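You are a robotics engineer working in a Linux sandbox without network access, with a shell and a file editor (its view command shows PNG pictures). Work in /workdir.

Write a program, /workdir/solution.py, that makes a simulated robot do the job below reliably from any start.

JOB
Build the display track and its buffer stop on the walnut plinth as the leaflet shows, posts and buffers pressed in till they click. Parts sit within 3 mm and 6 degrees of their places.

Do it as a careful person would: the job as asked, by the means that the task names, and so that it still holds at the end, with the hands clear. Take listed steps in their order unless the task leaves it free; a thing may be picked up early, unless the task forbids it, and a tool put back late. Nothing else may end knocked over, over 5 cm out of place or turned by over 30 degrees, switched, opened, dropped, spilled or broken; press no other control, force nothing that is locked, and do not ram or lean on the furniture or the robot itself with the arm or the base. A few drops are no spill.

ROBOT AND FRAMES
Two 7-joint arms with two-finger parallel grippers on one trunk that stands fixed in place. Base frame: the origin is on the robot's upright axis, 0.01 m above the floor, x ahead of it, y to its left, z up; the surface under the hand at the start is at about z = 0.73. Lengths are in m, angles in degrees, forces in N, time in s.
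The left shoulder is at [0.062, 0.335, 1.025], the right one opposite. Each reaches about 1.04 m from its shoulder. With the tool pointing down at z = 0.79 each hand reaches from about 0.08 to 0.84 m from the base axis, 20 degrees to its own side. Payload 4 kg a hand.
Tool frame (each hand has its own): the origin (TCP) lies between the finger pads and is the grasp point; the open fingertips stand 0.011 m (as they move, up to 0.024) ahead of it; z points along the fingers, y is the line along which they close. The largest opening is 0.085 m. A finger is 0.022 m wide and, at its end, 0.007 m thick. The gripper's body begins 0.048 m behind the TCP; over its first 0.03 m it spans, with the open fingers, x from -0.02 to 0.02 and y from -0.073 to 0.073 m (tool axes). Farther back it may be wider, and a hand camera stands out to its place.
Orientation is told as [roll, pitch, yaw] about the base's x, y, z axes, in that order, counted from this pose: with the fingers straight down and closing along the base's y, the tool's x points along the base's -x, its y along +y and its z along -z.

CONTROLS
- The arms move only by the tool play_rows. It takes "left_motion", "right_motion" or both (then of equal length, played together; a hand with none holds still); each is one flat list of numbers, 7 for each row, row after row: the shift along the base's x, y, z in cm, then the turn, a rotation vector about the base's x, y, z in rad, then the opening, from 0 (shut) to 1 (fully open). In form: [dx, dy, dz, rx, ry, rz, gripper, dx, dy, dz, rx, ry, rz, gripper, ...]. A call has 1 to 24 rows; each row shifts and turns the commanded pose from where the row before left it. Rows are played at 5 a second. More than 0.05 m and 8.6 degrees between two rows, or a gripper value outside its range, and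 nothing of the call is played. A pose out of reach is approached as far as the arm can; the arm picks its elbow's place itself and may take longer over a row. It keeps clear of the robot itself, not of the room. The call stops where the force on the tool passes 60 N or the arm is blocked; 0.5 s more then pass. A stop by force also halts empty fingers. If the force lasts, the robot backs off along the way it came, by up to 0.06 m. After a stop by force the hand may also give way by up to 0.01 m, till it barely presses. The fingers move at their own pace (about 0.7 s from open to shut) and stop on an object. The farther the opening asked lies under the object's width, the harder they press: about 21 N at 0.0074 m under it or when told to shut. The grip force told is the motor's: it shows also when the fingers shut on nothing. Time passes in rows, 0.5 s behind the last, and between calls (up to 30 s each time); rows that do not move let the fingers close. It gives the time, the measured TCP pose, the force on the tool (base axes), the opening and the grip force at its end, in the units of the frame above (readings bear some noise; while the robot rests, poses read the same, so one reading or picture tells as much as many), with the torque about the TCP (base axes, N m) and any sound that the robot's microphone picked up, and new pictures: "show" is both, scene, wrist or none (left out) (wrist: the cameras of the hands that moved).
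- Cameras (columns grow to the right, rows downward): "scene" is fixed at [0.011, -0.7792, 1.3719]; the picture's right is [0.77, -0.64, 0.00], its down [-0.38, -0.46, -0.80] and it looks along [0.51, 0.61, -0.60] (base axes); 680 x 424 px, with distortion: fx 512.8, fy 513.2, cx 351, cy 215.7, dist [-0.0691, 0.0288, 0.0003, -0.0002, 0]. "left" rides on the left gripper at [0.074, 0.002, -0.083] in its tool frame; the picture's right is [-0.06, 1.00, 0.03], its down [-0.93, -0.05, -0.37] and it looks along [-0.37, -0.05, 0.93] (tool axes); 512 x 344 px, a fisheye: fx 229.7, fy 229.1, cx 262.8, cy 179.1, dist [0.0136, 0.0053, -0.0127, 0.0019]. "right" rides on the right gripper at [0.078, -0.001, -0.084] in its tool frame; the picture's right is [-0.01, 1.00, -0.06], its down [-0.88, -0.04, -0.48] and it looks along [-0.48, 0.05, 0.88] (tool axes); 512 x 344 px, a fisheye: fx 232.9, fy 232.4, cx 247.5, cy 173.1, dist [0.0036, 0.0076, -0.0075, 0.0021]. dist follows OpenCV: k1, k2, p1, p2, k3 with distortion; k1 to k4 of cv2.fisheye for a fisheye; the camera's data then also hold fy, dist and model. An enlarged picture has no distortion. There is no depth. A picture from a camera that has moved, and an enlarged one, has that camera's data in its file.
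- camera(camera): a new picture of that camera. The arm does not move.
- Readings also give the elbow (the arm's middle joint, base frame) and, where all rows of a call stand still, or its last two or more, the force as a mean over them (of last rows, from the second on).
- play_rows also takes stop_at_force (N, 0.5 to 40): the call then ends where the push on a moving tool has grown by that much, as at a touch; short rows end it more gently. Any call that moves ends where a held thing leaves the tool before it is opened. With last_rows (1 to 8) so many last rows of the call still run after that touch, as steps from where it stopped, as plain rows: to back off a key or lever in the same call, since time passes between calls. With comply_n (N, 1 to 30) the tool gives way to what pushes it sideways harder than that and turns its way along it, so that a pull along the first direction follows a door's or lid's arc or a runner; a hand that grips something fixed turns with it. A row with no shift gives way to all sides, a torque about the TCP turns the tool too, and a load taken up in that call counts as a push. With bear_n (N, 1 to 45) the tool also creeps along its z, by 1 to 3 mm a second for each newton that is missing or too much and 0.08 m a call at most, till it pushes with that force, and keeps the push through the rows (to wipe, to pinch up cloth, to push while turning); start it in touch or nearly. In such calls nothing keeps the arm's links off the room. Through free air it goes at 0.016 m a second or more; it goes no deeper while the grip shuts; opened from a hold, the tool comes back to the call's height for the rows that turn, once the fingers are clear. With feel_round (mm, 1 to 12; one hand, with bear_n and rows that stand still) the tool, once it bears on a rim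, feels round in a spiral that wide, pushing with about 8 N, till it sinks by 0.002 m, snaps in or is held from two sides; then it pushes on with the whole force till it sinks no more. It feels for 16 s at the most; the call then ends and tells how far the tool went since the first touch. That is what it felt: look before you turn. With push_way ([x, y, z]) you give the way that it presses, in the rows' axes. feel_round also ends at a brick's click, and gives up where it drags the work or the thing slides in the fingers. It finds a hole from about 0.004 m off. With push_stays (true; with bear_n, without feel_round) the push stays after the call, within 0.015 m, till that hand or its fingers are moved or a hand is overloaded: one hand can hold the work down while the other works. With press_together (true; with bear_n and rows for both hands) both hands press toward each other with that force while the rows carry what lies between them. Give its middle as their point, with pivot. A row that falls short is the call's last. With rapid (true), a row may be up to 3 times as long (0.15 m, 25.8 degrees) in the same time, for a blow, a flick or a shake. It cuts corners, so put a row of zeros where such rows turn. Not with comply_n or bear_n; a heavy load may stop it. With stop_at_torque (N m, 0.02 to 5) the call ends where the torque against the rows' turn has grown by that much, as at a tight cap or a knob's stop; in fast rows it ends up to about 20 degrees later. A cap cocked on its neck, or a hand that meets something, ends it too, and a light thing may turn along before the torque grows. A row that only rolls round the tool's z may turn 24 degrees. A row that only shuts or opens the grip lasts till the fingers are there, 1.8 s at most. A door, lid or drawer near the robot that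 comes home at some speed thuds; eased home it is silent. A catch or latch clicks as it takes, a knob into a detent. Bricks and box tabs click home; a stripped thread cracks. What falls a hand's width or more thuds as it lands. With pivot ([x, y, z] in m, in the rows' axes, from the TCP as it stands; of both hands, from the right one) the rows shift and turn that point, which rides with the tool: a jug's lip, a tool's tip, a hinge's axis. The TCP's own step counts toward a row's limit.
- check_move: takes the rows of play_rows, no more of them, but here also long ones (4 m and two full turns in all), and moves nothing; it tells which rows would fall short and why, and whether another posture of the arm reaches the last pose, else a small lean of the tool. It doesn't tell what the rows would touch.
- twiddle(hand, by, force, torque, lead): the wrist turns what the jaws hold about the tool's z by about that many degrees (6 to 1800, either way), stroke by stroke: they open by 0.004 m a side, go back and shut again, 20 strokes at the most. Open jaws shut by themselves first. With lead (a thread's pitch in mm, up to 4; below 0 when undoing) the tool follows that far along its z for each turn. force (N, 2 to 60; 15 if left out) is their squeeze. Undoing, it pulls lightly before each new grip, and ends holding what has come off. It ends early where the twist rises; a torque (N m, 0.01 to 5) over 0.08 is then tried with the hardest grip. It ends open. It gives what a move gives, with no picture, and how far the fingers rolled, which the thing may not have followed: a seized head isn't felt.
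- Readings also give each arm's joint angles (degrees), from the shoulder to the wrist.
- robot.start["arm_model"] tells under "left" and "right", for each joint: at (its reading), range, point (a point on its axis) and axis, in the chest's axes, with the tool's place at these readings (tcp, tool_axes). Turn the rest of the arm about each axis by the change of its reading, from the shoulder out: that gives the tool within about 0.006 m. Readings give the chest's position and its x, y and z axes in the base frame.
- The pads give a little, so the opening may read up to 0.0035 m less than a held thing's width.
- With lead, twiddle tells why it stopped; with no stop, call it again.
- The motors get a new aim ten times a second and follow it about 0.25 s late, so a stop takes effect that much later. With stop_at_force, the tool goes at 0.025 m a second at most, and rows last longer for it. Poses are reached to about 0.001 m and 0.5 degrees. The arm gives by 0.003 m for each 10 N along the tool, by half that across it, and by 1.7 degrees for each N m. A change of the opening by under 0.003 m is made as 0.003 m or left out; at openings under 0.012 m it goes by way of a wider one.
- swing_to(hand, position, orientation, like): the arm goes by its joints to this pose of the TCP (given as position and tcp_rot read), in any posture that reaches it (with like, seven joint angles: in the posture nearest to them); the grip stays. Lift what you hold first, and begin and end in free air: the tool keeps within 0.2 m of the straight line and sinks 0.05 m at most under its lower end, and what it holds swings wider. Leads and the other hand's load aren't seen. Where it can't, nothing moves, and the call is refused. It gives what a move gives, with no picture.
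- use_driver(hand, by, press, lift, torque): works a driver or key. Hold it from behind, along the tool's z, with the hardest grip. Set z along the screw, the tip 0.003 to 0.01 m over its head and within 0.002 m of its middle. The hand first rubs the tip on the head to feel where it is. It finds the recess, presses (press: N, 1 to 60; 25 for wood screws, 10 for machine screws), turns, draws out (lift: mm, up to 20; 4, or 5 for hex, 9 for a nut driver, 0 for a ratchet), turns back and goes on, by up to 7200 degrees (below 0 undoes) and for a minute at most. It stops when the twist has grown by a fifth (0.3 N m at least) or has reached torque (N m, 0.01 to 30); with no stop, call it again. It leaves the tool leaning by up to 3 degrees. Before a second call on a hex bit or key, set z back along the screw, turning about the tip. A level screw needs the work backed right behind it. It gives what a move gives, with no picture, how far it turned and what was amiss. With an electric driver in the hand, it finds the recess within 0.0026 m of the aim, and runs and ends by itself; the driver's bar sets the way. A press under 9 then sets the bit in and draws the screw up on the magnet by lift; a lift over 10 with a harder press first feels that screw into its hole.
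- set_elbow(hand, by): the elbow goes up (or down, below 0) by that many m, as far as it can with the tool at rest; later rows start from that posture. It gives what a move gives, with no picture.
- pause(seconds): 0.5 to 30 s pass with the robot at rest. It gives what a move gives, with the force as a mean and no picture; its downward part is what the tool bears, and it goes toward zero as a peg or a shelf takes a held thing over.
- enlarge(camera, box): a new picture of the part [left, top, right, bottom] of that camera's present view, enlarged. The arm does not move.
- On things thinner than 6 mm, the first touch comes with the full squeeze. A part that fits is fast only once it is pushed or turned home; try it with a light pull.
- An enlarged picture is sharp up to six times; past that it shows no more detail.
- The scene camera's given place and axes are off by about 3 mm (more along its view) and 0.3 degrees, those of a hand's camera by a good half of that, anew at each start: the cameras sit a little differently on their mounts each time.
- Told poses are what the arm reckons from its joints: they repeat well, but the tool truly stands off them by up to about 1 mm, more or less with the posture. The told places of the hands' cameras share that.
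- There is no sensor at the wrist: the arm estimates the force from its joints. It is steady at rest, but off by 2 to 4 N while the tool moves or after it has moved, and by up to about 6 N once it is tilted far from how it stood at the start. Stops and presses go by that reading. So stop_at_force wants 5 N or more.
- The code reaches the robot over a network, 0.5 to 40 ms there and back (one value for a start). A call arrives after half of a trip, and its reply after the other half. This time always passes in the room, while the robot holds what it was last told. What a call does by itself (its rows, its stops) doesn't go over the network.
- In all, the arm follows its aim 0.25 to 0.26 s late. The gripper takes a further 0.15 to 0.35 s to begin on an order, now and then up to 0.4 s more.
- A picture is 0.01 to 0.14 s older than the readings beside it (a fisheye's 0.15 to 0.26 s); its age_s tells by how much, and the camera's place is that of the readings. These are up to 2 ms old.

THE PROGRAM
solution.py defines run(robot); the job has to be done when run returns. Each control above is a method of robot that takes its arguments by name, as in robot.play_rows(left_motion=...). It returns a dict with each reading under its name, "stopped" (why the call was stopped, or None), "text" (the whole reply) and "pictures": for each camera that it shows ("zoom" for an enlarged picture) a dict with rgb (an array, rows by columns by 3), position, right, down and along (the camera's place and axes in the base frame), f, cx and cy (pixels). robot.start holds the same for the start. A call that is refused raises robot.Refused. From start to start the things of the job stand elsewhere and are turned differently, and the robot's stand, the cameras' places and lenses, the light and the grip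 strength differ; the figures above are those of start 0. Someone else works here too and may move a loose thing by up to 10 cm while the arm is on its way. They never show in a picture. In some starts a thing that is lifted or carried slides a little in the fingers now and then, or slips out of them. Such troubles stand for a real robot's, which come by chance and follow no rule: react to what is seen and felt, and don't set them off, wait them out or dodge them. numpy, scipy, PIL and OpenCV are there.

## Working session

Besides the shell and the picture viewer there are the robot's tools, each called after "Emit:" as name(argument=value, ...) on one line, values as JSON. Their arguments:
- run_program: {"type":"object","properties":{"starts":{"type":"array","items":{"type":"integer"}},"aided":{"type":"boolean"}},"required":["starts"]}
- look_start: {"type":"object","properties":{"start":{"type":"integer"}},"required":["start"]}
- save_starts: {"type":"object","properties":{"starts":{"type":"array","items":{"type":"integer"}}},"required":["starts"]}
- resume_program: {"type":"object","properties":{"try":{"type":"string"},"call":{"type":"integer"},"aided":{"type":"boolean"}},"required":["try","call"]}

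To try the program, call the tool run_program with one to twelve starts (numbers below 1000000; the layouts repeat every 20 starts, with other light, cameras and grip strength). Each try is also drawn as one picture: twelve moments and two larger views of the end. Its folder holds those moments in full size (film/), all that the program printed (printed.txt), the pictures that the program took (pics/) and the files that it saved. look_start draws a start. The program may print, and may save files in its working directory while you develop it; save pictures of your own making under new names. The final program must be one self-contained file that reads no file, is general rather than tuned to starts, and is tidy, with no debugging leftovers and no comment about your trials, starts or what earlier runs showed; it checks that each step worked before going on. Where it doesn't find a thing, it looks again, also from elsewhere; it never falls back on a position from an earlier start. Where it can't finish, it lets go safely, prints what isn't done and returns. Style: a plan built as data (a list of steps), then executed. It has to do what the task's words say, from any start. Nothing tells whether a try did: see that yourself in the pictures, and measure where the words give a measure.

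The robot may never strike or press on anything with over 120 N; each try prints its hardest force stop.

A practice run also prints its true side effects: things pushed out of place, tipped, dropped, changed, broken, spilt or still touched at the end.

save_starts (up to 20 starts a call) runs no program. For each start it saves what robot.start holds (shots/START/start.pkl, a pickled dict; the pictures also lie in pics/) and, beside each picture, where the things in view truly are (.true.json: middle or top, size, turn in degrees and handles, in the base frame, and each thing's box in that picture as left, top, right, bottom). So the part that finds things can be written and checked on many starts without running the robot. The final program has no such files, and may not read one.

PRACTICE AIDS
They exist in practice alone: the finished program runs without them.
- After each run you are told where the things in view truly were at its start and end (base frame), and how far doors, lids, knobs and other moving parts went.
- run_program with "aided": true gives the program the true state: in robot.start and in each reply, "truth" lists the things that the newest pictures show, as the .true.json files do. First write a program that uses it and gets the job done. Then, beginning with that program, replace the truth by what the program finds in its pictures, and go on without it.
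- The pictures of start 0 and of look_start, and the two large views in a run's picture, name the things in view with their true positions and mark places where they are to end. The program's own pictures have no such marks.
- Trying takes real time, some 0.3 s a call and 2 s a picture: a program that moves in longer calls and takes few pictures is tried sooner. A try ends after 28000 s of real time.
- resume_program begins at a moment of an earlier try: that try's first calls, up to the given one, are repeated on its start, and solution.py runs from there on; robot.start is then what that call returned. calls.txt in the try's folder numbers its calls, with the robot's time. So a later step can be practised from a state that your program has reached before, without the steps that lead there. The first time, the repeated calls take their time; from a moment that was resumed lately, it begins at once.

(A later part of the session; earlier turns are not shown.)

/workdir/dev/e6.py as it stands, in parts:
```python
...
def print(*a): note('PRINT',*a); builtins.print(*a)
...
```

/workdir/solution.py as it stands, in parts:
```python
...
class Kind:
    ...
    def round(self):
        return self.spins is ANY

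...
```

Emit:
run_program(starts=[191,192,193,194,195,196,197,198])

```text
start 191: the program ran to its end; ended at 846 s after 585 calls; force stops 0; side effects: none; picture: runs/081_start191/film.png
truly, at the start (base frame, m): walnut track plinth middle [0.51, -0.052, 0.751], turned -100.0 degrees; oak sleeper middle [0.472, 0.272, 0.749], turned -97.0 degrees; oak sleeper middle [0.421, 0.357, 0.749], turned 147.0 degrees; oak sleeper middle [0.518, 0.39, 0.749], turned -146.0 degrees; oak sleeper middle [0.589, 0.175, 0.749], turned -134.0 degrees; oak sleeper middle [0.723, 0.185, 0.749], turned 85.0 degrees; oak sleeper middle [0.741, 0.351, 0.749], turned -105.0 degrees; black rail middle [0.313, -0.068, 0.75], turned 76.0 degrees; black rail middle [0.404, -0.016, 0.756], turned -101.0 degrees; red stop beam middle [0.318, -0.381, 0.748], turned 46.0 degrees; brass stop lantern middle [0.424, -0.44, 0.76], turned -155.0 degrees; buffer stop post middle [0.446, -0.294, 0.788], turned 86.0 degrees; buffer stop post middle [0.506, -0.299, 0.788], turned 86.0 degrees; black buffer middle [0.329, -0.228, 0.749], turned 115.0 degrees; black buffer middle [0.383, -0.258, 0.749], turned -20.0 degrees; display track leaflet middle [0.704, -0.087, 0.868], turned -101.0 degrees
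truly, at the end (base frame, m): walnut track plinth middle [0.51, -0.052, 0.751], turned -100.0 degrees; oak sleeper middle [0.519, 0.004, 0.765], turned -99.0 degrees; oak sleeper middle [0.504, -0.09, 0.765], turned -99.0 degrees; oak sleeper middle [0.535, 0.097, 0.765], turned -100.0 degrees; oak sleeper middle [0.527, 0.05, 0.765], turned -99.0 degrees; oak sleeper middle [0.496, -0.137, 0.765], turned 80.0 degrees; oak sleeper middle [0.512, -0.043, 0.765], turned -99.0 degrees; black rail middle [0.553, -0.028, 0.777], turned 81.0 degrees; black rail middle [0.477, -0.015, 0.777], turned -99.0 degrees; red stop beam middle [0.488, -0.183, 0.825], turned 171.0 degrees; brass stop lantern middle [0.488, -0.183, 0.847], turned 165.0 degrees; buffer stop post middle [0.431, -0.185, 0.792], turned -100.0 degrees; buffer stop post middle [0.541, -0.203, 0.792], turned -100.0 degrees; black buffer middle [0.458, -0.166, 0.825], turned -9.0 degrees; black buffer middle [0.522, -0.177, 0.825], turned 170.0 degrees; black pin cap middle [0.472, 0.518, 0.748], turned -109.0 degrees
sleeper 3: the sleeper slipped out of the fingers

start 192: the program ran to its end; ended at 918 s after 584 calls; force stops 0; side effects: none; picture: runs/081_start192/film.png
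truly, at the start (base frame, m): walnut track plinth middle [0.528, -0.056, 0.755], turned -98.0 degrees; oak sleeper middle [0.5, 0.199, 0.753], turned -11.0 degrees; oak sleeper middle [0.522, 0.467, 0.753], turned -1.0 degrees; oak sleeper middle [0.444, 0.353, 0.753], turned -118.0 degrees; oak sleeper middle [0.424, -0.353, 0.753], turned 104.0 degrees; oak sleeper middle [0.443, 0.444, 0.753], turned -153.0 degrees; oak sleeper middle [0.716, 0.396, 0.753], turned -42.0 degrees; black rail middle [0.391, 0.01, 0.76], turned -92.0 degrees; black rail middle [0.427, 0.009, 0.76], turned -92.0 degrees; red stop beam middle [0.744, 0.279, 0.752], turned -37.0 degrees; brass stop lantern middle [0.443, -0.294, 0.763], turned 99.0 degrees; buffer stop post middle [0.556, -0.282, 0.788], turned 85.0 degrees; buffer stop post middle [0.609, -0.286, 0.788], turned 85.0 degrees; black buffer middle [0.708, -0.32, 0.753], turned -7.0 degrees; black buffer middle [0.656, -0.287, 0.753], turned -74.0 degrees; display track leaflet middle [0.736, -0.015, 0.873], turned -92.0 degrees
truly, at the end (base frame, m): walnut track plinth middle [0.528, -0.056, 0.755], turned -98.0 degrees; oak sleeper middle [0.541, 0.035, 0.767], turned -98.0 degrees; oak sleeper middle [0.546, 0.076, 0.767], turned -98.0 degrees; oak sleeper middle [0.518, -0.132, 0.767], turned -97.0 degrees; oak sleeper middle [0.535, -0.007, 0.767], turned -98.0 degrees; oak sleeper middle [0.529, -0.048, 0.767], turned -98.0 degrees; oak sleeper middle [0.524, -0.09, 0.767], turned 82.0 degrees; black rail middle [0.498, -0.025, 0.778], turned -98.0 degrees; black rail middle [0.566, -0.034, 0.778], turned -98.0 degrees; red stop beam middle [0.513, -0.173, 0.821], turned 173.0 degrees; brass stop lantern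 middle [0.513, -0.173, 0.84], turned -47.0 degrees; buffer stop post middle [0.561, -0.189, 0.792], turned -98.0 degrees; buffer stop post middle [0.463, -0.176, 0.792], turned -98.0 degrees; black buffer middle [0.542, -0.166, 0.82], turned -7.0 degrees; black buffer middle [0.486, -0.159, 0.821], turned -8.0 degrees; black pin cap middle [0.427, 0.532, 0.753], turned -107.0 degrees

start 193: the program ran to its end; ended at 1133 s after 872 calls; force stops 0; side effects: none; picture: runs/081_start193/film.png
truly, at the start (base frame, m): walnut track plinth middle [0.464, -0.107, 0.743], turned -88.0 degrees; oak sleeper middle [0.33, 0.172, 0.741], turned -13.0 degrees; oak sleeper middle [0.484, 0.136, 0.741], turned 22.0 degrees; oak sleeper middle [0.619, 0.307, 0.741], turned -81.0 degrees; oak sleeper middle [0.592, 0.128, 0.741], turned -95.0 degrees; oak sleeper middle [0.589, 0.201, 0.741], turned 47.0 degrees; oak sleeper middle [0.36, -0.382, 0.741], turned -151.0 degrees; black rail middle [0.322, -0.063, 0.748], turned -89.0 degrees; black rail middle [0.36, -0.062, 0.748], turned -89.0 degrees; red stop beam middle [0.43, 0.312, 0.74], turned 152.0 degrees; brass stop lantern middle [0.396, -0.513, 0.752], turned 102.0 degrees; buffer stop post middle [0.471, -0.392, 0.777], turned 90.0 degrees; buffer stop post middle [0.527, -0.392, 0.777], turned 90.0 degrees; black buffer middle [0.29, -0.22, 0.741], turned 159.0 degrees; black buffer middle [0.596, -0.513, 0.741], turned -5.0 degrees; display track leaflet middle [0.663, -0.127, 0.864], turned -93.0 degrees
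truly, at the end (base frame, m): walnut track plinth middle [0.465, -0.11, 0.743], turned -88.0 degrees; oak sleeper middle [0.467, -0.19, 0.756], turned -88.0 degrees; oak sleeper middle [0.462, -0.015, 0.756], turned 92.0 degrees; oak sleeper middle [0.461, 0.029, 0.756], turned -88.0 degrees; oak sleeper middle [0.465, -0.102, 0.756], turned -89.0 degrees; oak sleeper middle [0.466, -0.146, 0.756], turned 91.0 degrees; oak sleeper middle [0.464, -0.058, 0.756], turned -88.0 degrees; black rail middle [0.5, -0.081, 0.767], turned -88.0 degrees; black rail middle [0.429, -0.083, 0.767], turned -88.0 degrees; red stop beam middle [0.468, -0.233, 0.812], turned -178.0 degrees; brass stop lantern middle [0.468, -0.233, 0.832], turned 103.0 degrees; buffer stop post middle [0.417, -0.245, 0.781], turned -88.0 degrees; buffer stop post middle [0.521, -0.242, 0.781], turned -88.0 degrees; black buffer middle [0.498, -0.221, 0.812], turned 2.0 degrees; black buffer middle [0.438, -0.223, 0.812], turned 2.0 degrees; black pin cap middle [0.399, 0.499, 0.741], turned -96.0 degrees

start 194: the program ran to its end; ended at 1010 s after 708 calls; force stops 0; side effects: none; picture: runs/081_start194/film.png
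truly, at the start (base frame, m): walnut track plinth middle [0.467, -0.099, 0.747], turned -104.0 degrees; oak sleeper middle [0.465, 0.347, 0.745], turned -35.0 degrees; oak sleeper middle [0.395, 0.195, 0.745], turned 22.0 degrees; oak sleeper middle [0.498, 0.238, 0.745], turned -176.0 degrees; oak sleeper middle [0.521, 0.147, 0.745], turned -80.0 degrees; oak sleeper middle [0.596, 0.27, 0.745], turned -109.0 degrees; oak sleeper middle [0.58, 0.319, 0.745], turned -98.0 degrees; black rail middle [0.295, -0.046, 0.746], turned -100.0 degrees; black rail middle [0.365, -0.08, 0.752], turned -98.0 degrees; red stop beam middle [0.335, -0.389, 0.744], turned -48.0 degrees; brass stop lantern middle [0.587, -0.315, 0.755], turned -121.0 degrees; buffer stop post middle [0.471, -0.338, 0.781], turned 74.0 degrees; buffer stop post middle [0.523, -0.353, 0.781], turned 74.0 degrees; black buffer middle [0.587, -0.359, 0.745], turned 124.0 degrees; black buffer middle [0.452, -0.477, 0.745], turned -68.0 degrees; buffer parts holder middle [0.49, -0.372, 0.745], turned -106.0 degrees
truly, at the end (base frame, m): walnut track plinth middle [0.467, -0.098, 0.747], turned -104.0 degrees; oak sleeper middle [0.469, -0.091, 0.76], turned -104.0 degrees; oak sleeper middle [0.49, -0.008, 0.76], turned 76.0 degrees; oak sleeper middle [0.501, 0.033, 0.76], turned -104.0 degrees; oak sleeper middle [0.459, -0.132, 0.76], turned -104.0 degrees; oak sleeper middle [0.48, -0.05, 0.76], turned -104.0 degrees; oak sleeper middle [0.448, -0.173, 0.76], turned -104.0 degrees; black rail middle [0.508, -0.081, 0.77], turned -104.0 degrees; black rail middle [0.44, -0.063, 0.77], turned -105.0 degrees; red stop beam middle [0.438, -0.214, 0.814], turned 166.0 degrees; brass stop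 lantern middle [0.438, -0.214, 0.834], turned 15.0 degrees; buffer stop post middle [0.387, -0.211, 0.784], turned -104.0 degrees; buffer stop post middle [0.484, -0.236, 0.784], turned -104.0 degrees; black buffer middle [0.412, -0.197, 0.814], turned 166.0 degrees; black buffer middle [0.469, -0.211, 0.814], turned -13.0 degrees; black pin cap middle [0.422, 0.533, 0.745], turned -74.0 degrees
sleeper 4: the sleeper slipped out of the fingers
buffer 2: the buffer slipped out of the fingers

start 195: the program ran to its end; ended at 1043 s after 726 calls; force stops 0; side effects: none; picture: runs/081_start195/film.png
truly, at the start (base frame, m): walnut track plinth middle [0.624, -0.014, 0.74], turned -82.0 degrees; oak sleeper middle [0.512, 0.261, 0.738], turned -107.0 degrees; oak sleeper middle [0.541, 0.314, 0.738], turned -74.0 degrees; oak sleeper middle [0.752, 0.383, 0.738], turned -177.0 degrees; oak sleeper middle [0.794, 0.214, 0.738], turned -101.0 degrees; oak sleeper middle [0.51, 0.382, 0.738], turned 144.0 degrees; oak sleeper middle [0.544, -0.4, 0.738], turned -88.0 degrees; black rail middle [0.49, -0.052, 0.745], turned -85.0 degrees; black rail middle [0.524, -0.042, 0.745], turned -85.0 degrees; red stop beam middle [0.662, 0.368, 0.737], turned 98.0 degrees; brass stop lantern middle [0.468, -0.239, 0.748], turned -154.0 degrees; buffer stop post middle [0.57, -0.256, 0.772], turned 100.0 degrees; buffer stop post middle [0.621, -0.247, 0.772], turned 100.0 degrees; black buffer middle [0.755, -0.432, 0.738], turned -35.0 degrees; black buffer middle [0.781, -0.258, 0.738], turned -47.0 degrees; buffer parts holder middle [0.6, -0.278, 0.738], turned -80.0 degrees
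truly, at the end (base frame, m): walnut track plinth middle [0.625, -0.014, 0.74], turned -82.0 degrees; oak sleeper middle [0.607, 0.115, 0.752], turned -82.0 degrees; oak sleeper middle [0.618, 0.034, 0.752], turned -82.0 degrees; oak sleeper middle [0.613, 0.074, 0.752], turned 98.0 degrees; oak sleeper middle [0.635, -0.088, 0.752], turned -82.0 degrees; oak sleeper middle [0.629, -0.048, 0.752], turned 98.0 degrees; oak sleeper middle [0.624, -0.007, 0.752], turned 98.0 degrees; black rail middle [0.655, 0.018, 0.762], turned 98.0 degrees; black rail middle [0.588, 0.007, 0.762], turned 98.0 degrees; red stop beam middle [0.641, -0.128, 0.804], turned -172.0 degrees; brass stop lantern middle [0.641, -0.128, 0.824], turned 63.0 degrees; buffer stop post middle [0.69, -0.132, 0.776], turned -82.0 degrees; buffer stop post middle [0.593, -0.145, 0.776], turned -82.0 degrees; black buffer middle [0.667, -0.114, 0.804], turned -173.0 degrees; black buffer middle [0.612, -0.122, 0.804], turned 7.0 degrees; black pin cap middle [0.493, 0.519, 0.738], turned -124.0 degrees
buffer 2: the buffer slipped out of the fingers
lantern: the fingers did not get hold of the part

start 196: the program ran to its end; ended at 783 s after 554 calls; force stops 0; side effects: none; picture: runs/081_start196/film.png
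truly, at the start (base frame, m): walnut track plinth middle [0.625, 0.082, 0.75], turned -76.0 degrees; oak sleeper middle [0.455, 0.174, 0.748], turned 180.0 degrees; oak sleeper middle [0.437, 0.315, 0.748], turned -88.0 degrees; oak sleeper middle [0.424, 0.395, 0.748], turned 85.0 degrees; oak sleeper middle [0.549, 0.263, 0.748], turned 104.0 degrees; oak sleeper middle [0.537, 0.461, 0.748], turned 138.0 degrees; oak sleeper middle [0.648, 0.355, 0.748], turned 83.0 degrees; black rail middle [0.474, -0.034, 0.755], turned -68.0 degrees; black rail middle [0.507, -0.02, 0.755], turned -68.0 degrees; red stop beam middle [0.572, -0.357, 0.747], turned 48.0 degrees; brass stop lantern middle [0.609, -0.226, 0.758], turned 172.0 degrees; buffer stop post middle [0.69, -0.265, 0.783], turned 108.0 degrees; buffer stop post middle [0.741, -0.248, 0.783], turned 108.0 degrees; black buffer middle [0.565, -0.182, 0.748], turned -29.0 degrees; black buffer middle [0.57, -0.26, 0.749], turned 42.0 degrees; grooved rail holder middle [0.491, -0.027, 0.747], turned -68.0 degrees
truly, at the end (base frame, m): walnut track plinth middle [0.626, 0.081, 0.75], turned -76.0 degrees; oak sleeper middle [0.613, 0.129, 0.763], turned -76.0 degrees; oak sleeper middle [0.603, 0.17, 0.763], turned -76.0 degrees; oak sleeper middle [0.593, 0.211, 0.763], turned 104.0 degrees; oak sleeper middle [0.634, 0.048, 0.763], turned -76.0 degrees; oak sleeper middle [0.644, 0.007, 0.763], turned -76.0 degrees; oak sleeper middle [0.624, 0.088, 0.763], turned 104.0 degrees; black rail middle [0.586, 0.098, 0.773], turned -76.0 degrees; black rail middle [0.652, 0.114, 0.773], turned -76.0 degrees; red stop beam middle [0.654, -0.034, 0.816], turned -166.0 degrees; brass stop lantern middle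 [0.654, -0.034, 0.836], turned -162.0 degrees; buffer stop post middle [0.705, -0.031, 0.787], turned -76.0 degrees; buffer stop post middle [0.609, -0.055, 0.787], turned -76.0 degrees; black buffer middle [0.679, -0.016, 0.816], turned 15.0 degrees; black buffer middle [0.624, -0.03, 0.816], turned -166.0 degrees; black pin cap middle [0.356, 0.515, 0.748], turned -72.0 degrees

start 197: the program ran to its end; ended at 891 s after 615 calls; force stops 0; side effects: none; picture: runs/081_start197/film.png
truly, at the start (base frame, m): walnut track plinth middle [0.563, 0.113, 0.752], turned -76.0 degrees; oak sleeper middle [0.631, 0.367, 0.75], turned 85.0 degrees; oak sleeper middle [0.402, 0.36, 0.75], turned 99.0 degrees; oak sleeper middle [0.495, -0.132, 0.75], turned -155.0 degrees; oak sleeper middle [0.513, 0.415, 0.75], turned -178.0 degrees; oak sleeper middle [0.51, 0.314, 0.75], turned -82.0 degrees; oak sleeper middle [0.63, 0.538, 0.75], turned -9.0 degrees; black rail middle [0.432, 0.051, 0.756], turned -76.0 degrees; black rail middle [0.466, 0.059, 0.756], turned -76.0 degrees; red stop beam middle [0.41, 0.462, 0.749], turned 86.0 degrees; brass stop lantern middle [0.82, -0.098, 0.76], turned -66.0 degrees; buffer stop post middle [0.671, -0.154, 0.784], turned 84.0 degrees; buffer stop post middle [0.723, -0.16, 0.784], turned 84.0 degrees; black buffer middle [0.474, -0.187, 0.75], turned -88.0 degrees; black buffer middle [0.838, -0.146, 0.75], turned 0.0 degrees; black pin cap middle [0.428, 0.596, 0.75], turned -59.0 degrees
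truly, at the end (base frame, m): walnut track plinth middle [0.565, 0.109, 0.752], turned -76.0 degrees; oak sleeper middle [0.584, 0.037, 0.764], turned -76.0 degrees; oak sleeper middle [0.532, 0.236, 0.764], turned -76.0 degrees; oak sleeper middle [0.573, 0.077, 0.764], turned 105.0 degrees; oak sleeper middle [0.553, 0.157, 0.764], turned -75.0 degrees; oak sleeper middle [0.543, 0.196, 0.764], turned -75.0 degrees; oak sleeper middle [0.563, 0.117, 0.764], turned 104.0 degrees; black rail middle [0.526, 0.126, 0.774], turned -75.0 degrees; black rail middle [0.591, 0.143, 0.774], turned -75.0 degrees; red stop beam middle [0.594, -0.003, 0.816], turned -166.0 degrees; brass stop lantern middle [0.594, -0.003, 0.835], turned -112.0 degrees; buffer stop post middle [0.643, 0.001, 0.788], turned -76.0 degrees; buffer stop post middle [0.549, -0.024, 0.788], turned -76.0 degrees; black buffer middle [0.618, 0.016, 0.816], turned -167.0 degrees; black buffer middle [0.564, 0.001, 0.816], turned -164.0 degrees; black pin cap middle [0.351, 0.617, 0.75], turned -134.0 degrees

start 198: the program ran to its end; ended at 870 s after 623 calls; force stops 0; side effects: none; picture: runs/081_start198/film.png
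truly, at the start (base frame, m): walnut track plinth middle [0.485, 0.13, 0.752], turned -86.0 degrees; oak sleeper middle [0.402, -0.147, 0.75], turned -16.0 degrees; oak sleeper middle [0.482, 0.5, 0.75], turned -74.0 degrees; oak sleeper middle [0.663, 0.46, 0.75], turned 19.0 degrees; oak sleeper middle [0.528, 0.4, 0.75], turned 104.0 degrees; oak sleeper middle [0.384, 0.608, 0.75], turned 32.0 degrees; oak sleeper middle [0.296, 0.494, 0.75], turned -137.0 degrees; black rail middle [0.359, 0.05, 0.757], turned -86.0 degrees; black rail middle [0.395, 0.052, 0.757], turned -86.0 degrees; red stop beam middle [0.388, 0.366, 0.749], turned -14.0 degrees; brass stop lantern middle [0.688, -0.213, 0.76], turned -15.0 degrees; buffer stop post middle [0.509, -0.116, 0.785], turned 109.0 degrees; buffer stop post middle [0.559, -0.099, 0.785], turned 109.0 degrees; black buffer middle [0.669, -0.231, 0.75], turned -30.0 degrees; black buffer middle [0.369, -0.148, 0.75], turned -88.0 degrees; grooved rail holder middle [0.377, 0.051, 0.748], turned -86.0 degrees
truly, at the end (base frame, m): walnut track plinth middle [0.487, 0.128, 0.752], turned -86.0 degrees; oak sleeper middle [0.492, 0.053, 0.764], turned -85.0 degrees; oak sleeper middle [0.476, 0.259, 0.764], turned -86.0 degrees; oak sleeper middle [0.489, 0.094, 0.764], turned -85.0 degrees; oak sleeper middle [0.486, 0.135, 0.764], turned -85.0 degrees; oak sleeper middle [0.482, 0.176, 0.764], turned 95.0 degrees; oak sleeper middle [0.479, 0.218, 0.764], turned -86.0 degrees; black rail middle [0.518, 0.157, 0.775], turned -86.0 degrees; black rail middle [0.451, 0.151, 0.775], turned -85.0 degrees; red stop beam middle [0.496, 0.011, 0.817], turned -176.0 degrees; brass stop lantern middle [0.496,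 0.011, 0.836], turned 19.0 degrees; buffer stop post middle [0.448, -0.002, 0.788], turned -86.0 degrees; buffer stop post middle [0.545, 0.006, 0.788], turned -86.0 degrees; black buffer middle [0.467, 0.02, 0.817], turned -176.0 degrees; black buffer middle [0.523, 0.024, 0.817], turned -176.0 degrees; black pin cap middle [0.236, 0.643, 0.75], turned -45.0 degrees
```

```bash
cd /workdir && cp solution.py dev/clean_081.py && cat > dev/measure.py <<'E'
"""Reads end positions (mm), as copied from the run replies: plinth x y z yaw, 6 sleepers, 2 rails, beam, lantern, 2 posts, 2 buffers."""
import sys,numpy as np
for line in sys.stdin:
    if not line.strip(): continue
    name,*v=line.replace(';',' ').split(); v=np.array(v,float); c,yaw,P=v[:3],v[3],v[4:].reshape(-1,3)-v[:3]
    best=None
    for dy in np.arange(-.5,.51,.1):
        a=np.radians(yaw+dy); Q=P@np.array([[np.cos(a),-np.sin(a),0],[np.sin(a),np.cos(a),0],[0,0,1]])
        Q=np.vstack([Q[:6][np.argsort(Q[:6,0])],*(Q[i:i+2][np.argsort(Q[i:i+2,1])] for i in (6,10,12)),Q[8:10]])
        N=np.array([(x,0,13) for x in range(-140,81,44)]+[(-28,-36,24),(-28,36,24),(134,-52,38.5),(134,52,38.5),(113,-30,69),(113,30,69),(124,0,69),(124,0,89.5)])
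        s=(Q[:6,0]-Q[:6,0].mean())@(N[:6,0]+30)/np.sum((N[:6,0]+30)**2); e=np.linalg.norm(Q-s*N,axis=1)
        if best is None or e.sum()<best[1].sum(): best=s,e
    print(name,'scale %.3f worst %.1f mm'%(best[0],best[1].max()),np.round(best[1],1))
E
python3 dev/measure.py <<'E'
191 510 -52 751 -100; 519 4 765; 504 -90 765; 535 97 765; 527 50 765; 496 -137 765; 512 -43 765; 553 -28 777; 477 -15 777; 488 -183 825; 488 -183 847; 431 -185 792; 541 -203 792; 458 -166 825; 522 -177 825
192 528 -56 755 -98; 541 35 767; 546 76 767; 518 -132 767; 535 -7 767; 529 -48 767; 524 -90 767; 498 -25 778; 566 -34 778; 513 -173 821; 513 -173 840; 561 -189 792; 463 -176 792; 542 -166 820; 486 -159 821
193 465 -110 743 -88; 467 -190 756; 462 -15 756; 461 29 756; 465 -102 756; 466 -146 756; 464 -58 756; 500 -81 767; 429 -83 767; 468 -233 812; 468 -233 832; 417 -245 781; 521 -242 781; 498 -221 812; 438 -223 812
194 467 -98 747 -104; 469 -91 760; 490 -8 760; 501 33 760; 459 -132 760; 480 -50 760; 448 -173 760; 508 -81 770; 440 -63 770; 438 -214 814; 438 -214 834; 387 -211 784; 484 -236 784; 412 -197 814; 469 -211 814
195 625 -14 740 -82; 607 115 752; 618 34 752; 613 74 752; 635 -88 752; 629 -48 752; 624 -7 752; 655 18 762; 588 7 762; 641 -128 804; 641 -128 824; 690 -132 776; 593 -145 776; 667 -114 804; 612 -122 804
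196 626 81 750 -76; 613 129 763; 603 170 763; 593 211 763; 634 48 763; 644 7 763; 624 88 763; 586 98 773; 652 114 773; 654 -34 816; 654 -34 836; 705 -31 787; 609 -55 787; 679 -16 816; 624 -30 816
197 565 109 752 -76; 584 37 764; 532 236 764; 573 77 764; 553 157 764; 543 196 764; 563 117 764; 526 126 774; 591 143 774; 594 -3 816; 594 -3 835; 643 1 788; 549 -24 788; 618 16 816; 564 1 816
198 487 128 752 -86; 492 53 764; 476 259 764; 489 94 764; 486 135 764; 482 176 764; 479 218 764; 518 157 775; 451 151 775; 496 11 817; 496 11 836; 448 -2 788; 545 6 788; 467 20 817; 523 24 817
E
```

```text
191 scale 1.077 worst 0.9 mm [0.2 0.1 0.8 0.8 0.5 0.2 0.9 0.7 0.5 0.9 0.8 0.6 0.8 0.9]
192 scale 0.954 worst 1.1 mm [0.8 1.1 0.7 0.6 0.6 0.5 0.6 0.5 1.  0.6 0.5 1.1 0.6 0.7]
193 scale 0.995 worst 0.7 mm [0.3 0.6 0.5 0.2 0.2 0.5 0.6 0.2 0.4 0.6 0.5 0.7 0.7 0.6]
194 scale 0.967 worst 1.1 mm [0.9 0.5 1.1 0.7 0.7 0.4 0.3 1.  0.7 0.2 0.3 0.7 0.6 0.7]
195 scale 0.932 worst 1.6 mm [0.3 0.7 0.4 0.4 1.  0.3 0.5 1.6 1.3 1.  0.4 0.6 0.6 0.8]
196 scale 0.955 worst 1.6 mm [0.9 1.  1.2 0.7 0.8 0.8 0.7 1.6 0.4 0.4 0.8 1.3 0.7 0.8]
197 scale 0.934 worst 2.2 mm [0.5 0.5 1.  0.8 0.7 0.5 0.4 0.5 0.4 1.  1.3 2.2 0.4 0.6]
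198 scale 0.940 worst 1.5 mm [1.  1.1 1.5 0.7 0.7 0.8 0.8 0.9 0.7 0.5 0.2 0.4 0.8 0.8]
```

Emit:
run_program(starts=[199,200,201,202,203,204,205,206])

```text
start 199: the program ran to its end; ended at 1075 s after 787 calls; force stops 0; side effects: none; picture: runs/082_start199/film.png
truly, at the start (base frame, m): walnut track plinth middle [0.495, -0.182, 0.752], turned -104.0 degrees; oak sleeper middle [0.458, 0.118, 0.75], turned 50.0 degrees; oak sleeper middle [0.62, 0.205, 0.75], turned 53.0 degrees; oak sleeper middle [0.495, 0.23, 0.75], turned -16.0 degrees; oak sleeper middle [0.628, 0.059, 0.75], turned -103.0 degrees; oak sleeper middle [0.742, 0.116, 0.75], turned -22.0 degrees; oak sleeper middle [0.624, 0.148, 0.75], turned -102.0 degrees; black rail middle [0.346, -0.12, 0.757], turned -95.0 degrees; black rail middle [0.384, -0.123, 0.757], turned -95.0 degrees; red stop beam middle [0.273, -0.487, 0.749], turned 91.0 degrees; brass stop lantern middle [0.329, -0.512, 0.761], turned 140.0 degrees; buffer stop post middle [0.404, -0.438, 0.787], turned 104.0 degrees; buffer stop post middle [0.459, -0.425, 0.787], turned 104.0 degrees; black buffer middle [0.327, -0.299, 0.75], turned -94.0 degrees; black buffer middle [0.561, -0.547, 0.75], turned -27.0 degrees; buffer parts holder middle [0.438, -0.459, 0.75], turned -76.0 degrees
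truly, at the end (base frame, m): walnut track plinth middle [0.495, -0.182, 0.752], turned -104.0 degrees; oak sleeper middle [0.529, -0.043, 0.766], turned 76.0 degrees; oak sleeper middle [0.487, -0.217, 0.766], turned -104.0 degrees; oak sleeper middle [0.508, -0.13, 0.766], turned -104.0 degrees; oak sleeper middle [0.519, -0.087, 0.766], turned -104.0 degrees; oak sleeper middle [0.476, -0.261, 0.766], turned -104.0 degrees; oak sleeper middle [0.498, -0.174, 0.766], turned -104.0 degrees; black rail middle [0.538, -0.162, 0.777], turned -103.0 degrees; black rail middle [0.467, -0.145, 0.777], turned -104.0 degrees; red stop beam middle [0.466, -0.303, 0.822], turned 166.0 degrees; brass stop lantern middle [0.467, -0.303, 0.843], turned 67.0 degrees; buffer stop post middle [0.515, -0.326, 0.792], turned -104.0 degrees; buffer stop post middle [0.412, -0.301, 0.792], turned -104.0 degrees; black buffer middle [0.499, -0.299, 0.822], turned 164.0 degrees; black buffer middle [0.439, -0.285, 0.822], turned 164.0 degrees; buffer parts holder middle [0.438, -0.459, 0.75], turned -76.0 degrees

start 200: the program ran to its end; ended at 828 s after 606 calls; force stops 0; side effects: none; picture: runs/082_start200/film.png
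truly, at the start (base frame, m): walnut track plinth middle [0.501, -0.116, 0.741], turned -98.0 degrees; oak sleeper middle [0.406, 0.111, 0.738], turned -100.0 degrees; oak sleeper middle [0.481, 0.221, 0.738], turned -37.0 degrees; oak sleeper middle [0.532, 0.307, 0.738], turned 94.0 degrees; oak sleeper middle [0.369, 0.214, 0.738], turned 47.0 degrees; oak sleeper middle [0.399, 0.285, 0.738], turned 75.0 degrees; oak sleeper middle [0.722, 0.139, 0.738], turned 98.0 degrees; black rail middle [0.365, -0.056, 0.746], turned -98.0 degrees; black rail middle [0.404, -0.067, 0.746], turned -98.0 degrees; red stop beam middle [0.385, -0.459, 0.737], turned -43.0 degrees; brass stop lantern middle [0.708, -0.365, 0.75], turned -35.0 degrees; buffer stop post middle [0.49, -0.368, 0.777], turned 78.0 degrees; buffer stop post middle [0.547, -0.38, 0.777], turned 78.0 degrees; black buffer middle [0.441, -0.333, 0.738], turned -47.0 degrees; black buffer middle [0.337, -0.276, 0.739], turned -123.0 degrees; buffer parts holder middle [0.512, -0.403, 0.738], turned -102.0 degrees
truly, at the end (base frame, m): walnut track plinth middle [0.501, -0.116, 0.741], turned -98.0 degrees; oak sleeper middle [0.51, -0.062, 0.754], turned 82.0 degrees; oak sleeper middle [0.523, 0.029, 0.754], turned -98.0 degrees; oak sleeper middle [0.496, -0.154, 0.754], turned -98.0 degrees; oak sleeper middle [0.503, -0.108, 0.754], turned 82.0 degrees; oak sleeper middle [0.516, -0.016, 0.754], turned 82.0 degrees; oak sleeper middle [0.489, -0.2, 0.754], turned -98.0 degrees; black rail middle [0.544, -0.092, 0.766], turned -98.0 degrees; black rail middle [0.469, -0.081, 0.766], turned -98.0 degrees; red stop beam middle [0.484, -0.246, 0.814], turned 172.0 degrees; brass stop lantern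 middle [0.483, -0.246, 0.835], turned 46.0 degrees; buffer stop post middle [0.536, -0.264, 0.781], turned -98.0 degrees; buffer stop post middle [0.427, -0.248, 0.781], turned -98.0 degrees; black buffer middle [0.454, -0.229, 0.813], turned 171.0 degrees; black buffer middle [0.517, -0.239, 0.814], turned -8.0 degrees; walnut piston crosshead middle [0.373, 0.586, 0.751], turned -60.0 degrees

start 201: the program ran to its end; ended at 863 s after 605 calls; force stops 0; side effects: none; picture: runs/082_start201/film.png
truly, at the start (base frame, m): walnut track plinth middle [0.439, 0.038, 0.744], turned -78.0 degrees; oak sleeper middle [0.538, 0.383, 0.742], turned 32.0 degrees; oak sleeper middle [0.309, 0.286, 0.742], turned -125.0 degrees; oak sleeper middle [0.279, 0.472, 0.742], turned 73.0 degrees; oak sleeper middle [0.396, 0.41, 0.742], turned -7.0 degrees; oak sleeper middle [0.523, 0.463, 0.742], turned 89.0 degrees; oak sleeper middle [0.455, 0.282, 0.742], turned 39.0 degrees; black rail middle [0.3, 0.04, 0.749], turned -73.0 degrees; black rail middle [0.334, 0.051, 0.749], turned -73.0 degrees; red stop beam middle [0.412, -0.31, 0.741], turned 15.0 degrees; brass stop lantern middle [0.339, -0.108, 0.752], turned -72.0 degrees; buffer stop post middle [0.52, -0.215, 0.777], turned 101.0 degrees; buffer stop post middle [0.573, -0.205, 0.777], turned 101.0 degrees; black buffer middle [0.438, -0.177, 0.742], turned -20.0 degrees; black buffer middle [0.63, -0.301, 0.742], turned 162.0 degrees; buffer parts holder middle [0.552, -0.236, 0.742], turned -79.0 degrees
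truly, at the end (base frame, m): walnut track plinth middle [0.439, 0.038, 0.744], turned -78.0 degrees; oak sleeper middle [0.437, 0.045, 0.757], turned 102.0 degrees; oak sleeper middle [0.446, 0.004, 0.757], turned 102.0 degrees; oak sleeper middle [0.455, -0.038, 0.757], turned -78.0 degrees; oak sleeper middle [0.411, 0.169, 0.757], turned -78.0 degrees; oak sleeper middle [0.429, 0.086, 0.757], turned 102.0 degrees; oak sleeper middle [0.42, 0.128, 0.757], turned 102.0 degrees; black rail middle [0.4, 0.057, 0.767], turned -78.0 degrees; black rail middle [0.467, 0.07, 0.767], turned -78.0 degrees; red stop beam middle [0.464, -0.078, 0.81], turned -168.0 degrees; brass stop lantern middle [0.464, -0.078, 0.83], turned 153.0 degrees; buffer stop post middle [0.515, -0.078, 0.781], turned -78.0 degrees; buffer stop post middle [0.417, -0.099, 0.781], turned -78.0 degrees; black buffer middle [0.49, -0.062, 0.81], turned 13.0 degrees; black buffer middle [0.434, -0.074, 0.81], turned 12.0 degrees; black pin cap middle [0.29, 0.553, 0.742], turned -127.0 degrees

start 202: the program ran to its end; ended at 884 s after 592 calls; force stops 0; side effects: none; picture: runs/082_start202/film.png
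truly, at the start (base frame, m): walnut track plinth middle [0.598, 0.121, 0.759], turned -79.0 degrees; oak sleeper middle [0.529, 0.376, 0.757], turned -156.0 degrees; oak sleeper middle [0.528, -0.151, 0.757], turned -143.0 degrees; oak sleeper middle [0.424, 0.377, 0.757], turned -89.0 degrees; oak sleeper middle [0.39, 0.466, 0.757], turned -79.0 degrees; oak sleeper middle [0.519, 0.497, 0.757], turned 113.0 degrees; oak sleeper middle [0.712, 0.378, 0.757], turned -76.0 degrees; black rail middle [0.445, 0.049, 0.764], turned -70.0 degrees; black rail middle [0.482, 0.063, 0.764], turned -70.0 degrees; red stop beam middle [0.68, 0.456, 0.756], turned 6.0 degrees; brass stop lantern middle [0.848, -0.12, 0.768], turned -137.0 degrees; buffer stop post middle [0.646, -0.194, 0.795], turned 109.0 degrees; buffer stop post middle [0.701, -0.175, 0.795], turned 109.0 degrees; black buffer middle [0.602, -0.26, 0.757], turned -17.0 degrees; black buffer middle [0.544, -0.256, 0.757], turned 91.0 degrees; grooved rail holder middle [0.463, 0.056, 0.755], turned -70.0 degrees
truly, at the end (base frame, m): walnut track plinth middle [0.599, 0.121, 0.759], turned -79.0 degrees; oak sleeper middle [0.598, 0.129, 0.772], turned -79.0 degrees; oak sleeper middle [0.606, 0.084, 0.772], turned 101.0 degrees; oak sleeper middle [0.571, 0.264, 0.772], turned -79.0 degrees; oak sleeper middle [0.58, 0.219, 0.772], turned -79.0 degrees; oak sleeper middle [0.589, 0.174, 0.772], turned 101.0 degrees; oak sleeper middle [0.615, 0.04, 0.772], turned -79.0 degrees; black rail middle [0.63, 0.157, 0.784], turned -79.0 degrees; black rail middle [0.557, 0.142, 0.784], turned -79.0 degrees; red stop beam middle [0.624, -0.005, 0.83], turned -169.0 degrees; brass stop lantern middle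 [0.624, -0.005, 0.852], turned -156.0 degrees; buffer stop post middle [0.572, -0.025, 0.799], turned -79.0 degrees; buffer stop post middle [0.678, -0.005, 0.799], turned -79.0 degrees; black buffer middle [0.591, 0.001, 0.83], turned 10.0 degrees; black buffer middle [0.652, 0.013, 0.83], turned -173.0 degrees; black pin cap middle [0.382, 0.565, 0.756], turned -65.0 degrees

start 203: the program ran to its end; ended at 806 s after 583 calls; force stops 0; side effects: none; picture: runs/082_start203/film.png
truly, at the start (base frame, m): walnut track plinth middle [0.583, 0.114, 0.744], turned -83.0 degrees; oak sleeper middle [0.533, 0.519, 0.742], turned 2.0 degrees; oak sleeper middle [0.621, 0.554, 0.742], turned -174.0 degrees; oak sleeper middle [0.662, 0.502, 0.742], turned 9.0 degrees; oak sleeper middle [0.75, 0.331, 0.742], turned -86.0 degrees; oak sleeper middle [0.528, 0.382, 0.742], turned -50.0 degrees; oak sleeper middle [0.418, 0.496, 0.742], turned -9.0 degrees; black rail middle [0.419, 0.079, 0.749], turned -85.0 degrees; black rail middle [0.457, 0.082, 0.749], turned -85.0 degrees; red stop beam middle [0.454, -0.253, 0.741], turned -46.0 degrees; brass stop lantern middle [0.705, -0.296, 0.752], turned -145.0 degrees; buffer stop post middle [0.631, -0.16, 0.779], turned 76.0 degrees; buffer stop post middle [0.686, -0.173, 0.779], turned 76.0 degrees; black buffer middle [0.546, -0.252, 0.742], turned 152.0 degrees; black buffer middle [0.519, -0.128, 0.742], turned 88.0 degrees; grooved rail holder middle [0.438, 0.081, 0.74], turned -85.0 degrees
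truly, at the end (base frame, m): walnut track plinth middle [0.582, 0.114, 0.744], turned -83.0 degrees; oak sleeper middle [0.586, 0.078, 0.757], turned 97.0 degrees; oak sleeper middle [0.581, 0.122, 0.757], turned -83.0 degrees; oak sleeper middle [0.592, 0.034, 0.757], turned -83.0 degrees; oak sleeper middle [0.571, 0.21, 0.757], turned -83.0 degrees; oak sleeper middle [0.576, 0.166, 0.757], turned -83.0 degrees; black rail middle [0.615, 0.145, 0.768], turned -83.0 degrees; black rail middle [0.543, 0.138, 0.768], turned -83.0 degrees; red stop beam middle [0.597, -0.01, 0.814], turned -173.0 degrees; brass stop lantern middle [0.597, -0.011, 0.834], turned -79.0 degrees; buffer stop post middle [0.65, -0.014, 0.783], turned -83.0 degrees; buffer stop post middle [0.546, -0.026, 0.783], turned -83.0 degrees; black buffer middle [0.566, -0.002, 0.814], turned 6.0 degrees; black buffer middle [0.626, 0.005, 0.814], turned 7.0 degrees; black pin cap middle [0.483, 0.618, 0.741], turned -108.0 degrees; black pin cap middle [0.474, 0.677, 0.741], turned -96.0 degrees

start 204: the program ran to its end; ended at 1053 s after 757 calls; force stops 0; side effects: none; picture: runs/082_start204/film.png
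truly, at the start (base frame, m): walnut track plinth middle [0.65, -0.141, 0.754], turned -97.0 degrees; oak sleeper middle [0.581, 0.145, 0.752], turned 83.0 degrees; oak sleeper middle [0.586, 0.1, 0.752], turned 90.0 degrees; oak sleeper middle [0.674, 0.223, 0.752], turned 59.0 degrees; oak sleeper middle [0.721, 0.104, 0.752], turned -117.0 degrees; oak sleeper middle [0.802, 0.211, 0.752], turned 124.0 degrees; oak sleeper middle [0.693, 0.346, 0.752], turned -101.0 degrees; black rail middle [0.505, -0.057, 0.759], turned -103.0 degrees; black rail middle [0.543, -0.065, 0.759], turned -103.0 degrees; red stop beam middle [0.424, -0.423, 0.751], turned -89.0 degrees; brass stop lantern middle [0.822, -0.407, 0.763], turned 61.0 degrees; buffer stop post middle [0.532, -0.392, 0.789], turned 66.0 degrees; buffer stop post middle [0.584, -0.415, 0.789], turned 66.0 degrees; black buffer middle [0.77, -0.513, 0.752], turned -127.0 degrees; black buffer middle [0.669, -0.351, 0.752], turned -141.0 degrees; buffer parts holder middle [0.547, -0.429, 0.752], turned -114.0 degrees
truly, at the end (base frame, m): walnut track plinth middle [0.65, -0.141, 0.754], turned -96.0 degrees; oak sleeper middle [0.666, 0.0, 0.767], turned -96.0 degrees; oak sleeper middle [0.661, -0.045, 0.767], turned -96.0 degrees; oak sleeper middle [0.656, -0.089, 0.767], turned 84.0 degrees; oak sleeper middle [0.641, -0.221, 0.767], turned -96.0 degrees; oak sleeper middle [0.651, -0.133, 0.767], turned 84.0 degrees; oak sleeper middle [0.646, -0.177, 0.767], turned -96.0 degrees; black rail middle [0.689, -0.116, 0.779], turned 83.0 degrees; black rail middle [0.617, -0.109, 0.779], turned -97.0 degrees; red stop beam middle [0.636, -0.264, 0.824], turned 174.0 degrees; brass stop lantern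 middle [0.636, -0.264, 0.845], turned -155.0 degrees; buffer stop post middle [0.687, -0.281, 0.793], turned -96.0 degrees; buffer stop post middle [0.583, -0.269, 0.793], turned -96.0 degrees; black buffer middle [0.667, -0.256, 0.824], turned -2.0 degrees; black buffer middle [0.607, -0.25, 0.824], turned -3.0 degrees; buffer parts holder middle [0.547, -0.429, 0.752], turned -114.0 degrees
sleeper 5: the sleeper slipped out of the fingers

start 205: the program ran to its end; ended at 1805 s after 1141 calls; force stops 0; side effects: none; picture: runs/082_start205/film.png
truly, at the start (base frame, m): walnut track plinth middle [0.544, 0.127, 0.748], turned -76.0 degrees; oak sleeper middle [0.405, 0.362, 0.746], turned 25.0 degrees; oak sleeper middle [0.347, 0.36, 0.746], turned 37.0 degrees; oak sleeper middle [0.52, 0.533, 0.746], turned -125.0 degrees; oak sleeper middle [0.355, 0.537, 0.746], turned -65.0 degrees; oak sleeper middle [0.573, 0.456, 0.746], turned -45.0 degrees; oak sleeper middle [0.471, -0.16, 0.746], turned 77.0 degrees; black rail middle [0.629, 0.145, 0.747], turned 104.0 degrees; black rail middle [0.426, 0.126, 0.753], turned -86.0 degrees; red stop beam middle [0.382, 0.481, 0.745], turned -155.0 degrees; brass stop lantern middle [0.714, -0.076, 0.756], turned 102.0 degrees; buffer stop post middle [0.584, -0.14, 0.781], turned 104.0 degrees; buffer stop post middle [0.636, -0.127, 0.781], turned 105.0 degrees; black buffer middle [0.507, -0.065, 0.746], turned 6.0 degrees; black buffer middle [0.708, -0.132, 0.746], turned -50.0 degrees; walnut valve chest middle [0.486, 0.68, 0.758], turned -48.0 degrees
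truly, at the end (base frame, m): walnut track plinth middle [0.543, 0.124, 0.748], turned -76.0 degrees; oak sleeper middle [0.511, 0.253, 0.761], turned 104.0 degrees; oak sleeper middle [0.562, 0.05, 0.761], turned 104.0 degrees; oak sleeper middle [0.531, 0.172, 0.761], turned -76.0 degrees; oak sleeper middle [0.542, 0.131, 0.761], turned 104.0 degrees; oak sleeper middle [0.521, 0.212, 0.761], turned -76.0 degrees; oak sleeper middle [0.552, 0.091, 0.761], turned 104.0 degrees; black rail middle [0.503, 0.142, 0.771], turned -76.0 degrees; black rail middle [0.57, 0.158, 0.771], turned -76.0 degrees; red stop beam middle [0.572, 0.009, 0.814], turned -166.0 degrees; brass stop lantern middle [0.572, 0.009, 0.833], turned 14.0 degrees; buffer stop post middle [0.622, 0.012, 0.785], turned -76.0 degrees; buffer stop post middle [0.526, -0.012, 0.785], turned -76.0 degrees; black buffer middle [0.542, 0.013, 0.814], turned 78.0 degrees; black buffer middle [0.597, 0.027, 0.814], turned -167.0 degrees; black pin cap middle [0.315, 0.614, 0.746], turned -137.0 degrees
rail 2: the fingers did not get hold of the part
rail 2: no rail could be taken the right way
rail 2: no rail could be taken the right way
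rail 2: no rail could be taken the right way
rail 2: no rail could be taken the right way
rail 2: the rail sits askew in the fingers

start 206: the program ran to its end; ended at 940 s after 672 calls; force stops 0; side effects: none; picture: runs/082_start206/film.png
truly, at the start (base frame, m): walnut track plinth middle [0.526, 0.06, 0.754], turned -86.0 degrees; oak sleeper middle [0.405, 0.326, 0.752], turned -87.0 degrees; oak sleeper middle [0.446, 0.259, 0.752], turned 77.0 degrees; oak sleeper middle [0.343, 0.422, 0.752], turned -178.0 degrees; oak sleeper middle [0.486, 0.537, 0.752], turned -75.0 degrees; oak sleeper middle [0.653, 0.383, 0.752], turned -81.0 degrees; oak sleeper middle [0.541, 0.403, 0.752], turned 19.0 degrees; black rail middle [0.309, 0.098, 0.753], turned 94.0 degrees; black rail middle [0.404, 0.085, 0.758], turned -76.0 degrees; red stop beam middle [0.386, -0.174, 0.751], turned -111.0 degrees; brass stop lantern middle [0.382, -0.074, 0.762], turned 97.0 degrees; buffer stop post middle [0.61, -0.189, 0.786], turned 67.0 degrees; buffer stop post middle [0.658, -0.209, 0.786], turned 67.0 degrees; black buffer middle [0.479, -0.241, 0.752], turned -101.0 degrees; black buffer middle [0.447, -0.32, 0.752], turned -73.0 degrees; grooved rail holder middle [0.387, 0.08, 0.75], turned -76.0 degrees
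truly, at the end (base frame, m): walnut track plinth middle [0.527, 0.06, 0.754], turned -86.0 degrees; oak sleeper middle [0.521, 0.149, 0.766], turned -86.0 degrees; oak sleeper middle [0.527, 0.067, 0.766], turned 94.0 degrees; oak sleeper middle [0.533, -0.014, 0.766], turned -86.0 degrees; oak sleeper middle [0.53, 0.026, 0.766], turned 94.0 degrees; oak sleeper middle [0.518, 0.19, 0.766], turned -86.0 degrees; oak sleeper middle [0.524, 0.108, 0.766], turned 94.0 degrees; black rail middle [0.492, 0.083, 0.776], turned 94.0 degrees; black rail middle [0.559, 0.089, 0.776], turned -86.0 degrees; red stop beam middle [0.536, -0.055, 0.818], turned -176.0 degrees; brass stop lantern middle [0.536, -0.054, 0.837], turned 34.0 degrees; buffer stop post middle [0.585, -0.061, 0.79], turned -86.0 degrees; buffer stop post middle [0.488, -0.068, 0.789], turned -86.0 degrees; black buffer middle [0.563, -0.042, 0.818], turned -177.0 degrees; black buffer middle [0.507, -0.046, 0.818], turned 8.0 degrees; black pin cap middle [0.298, 0.655, 0.752], turned -28.0 degrees
lantern: the lantern slipped out of the fingers
```

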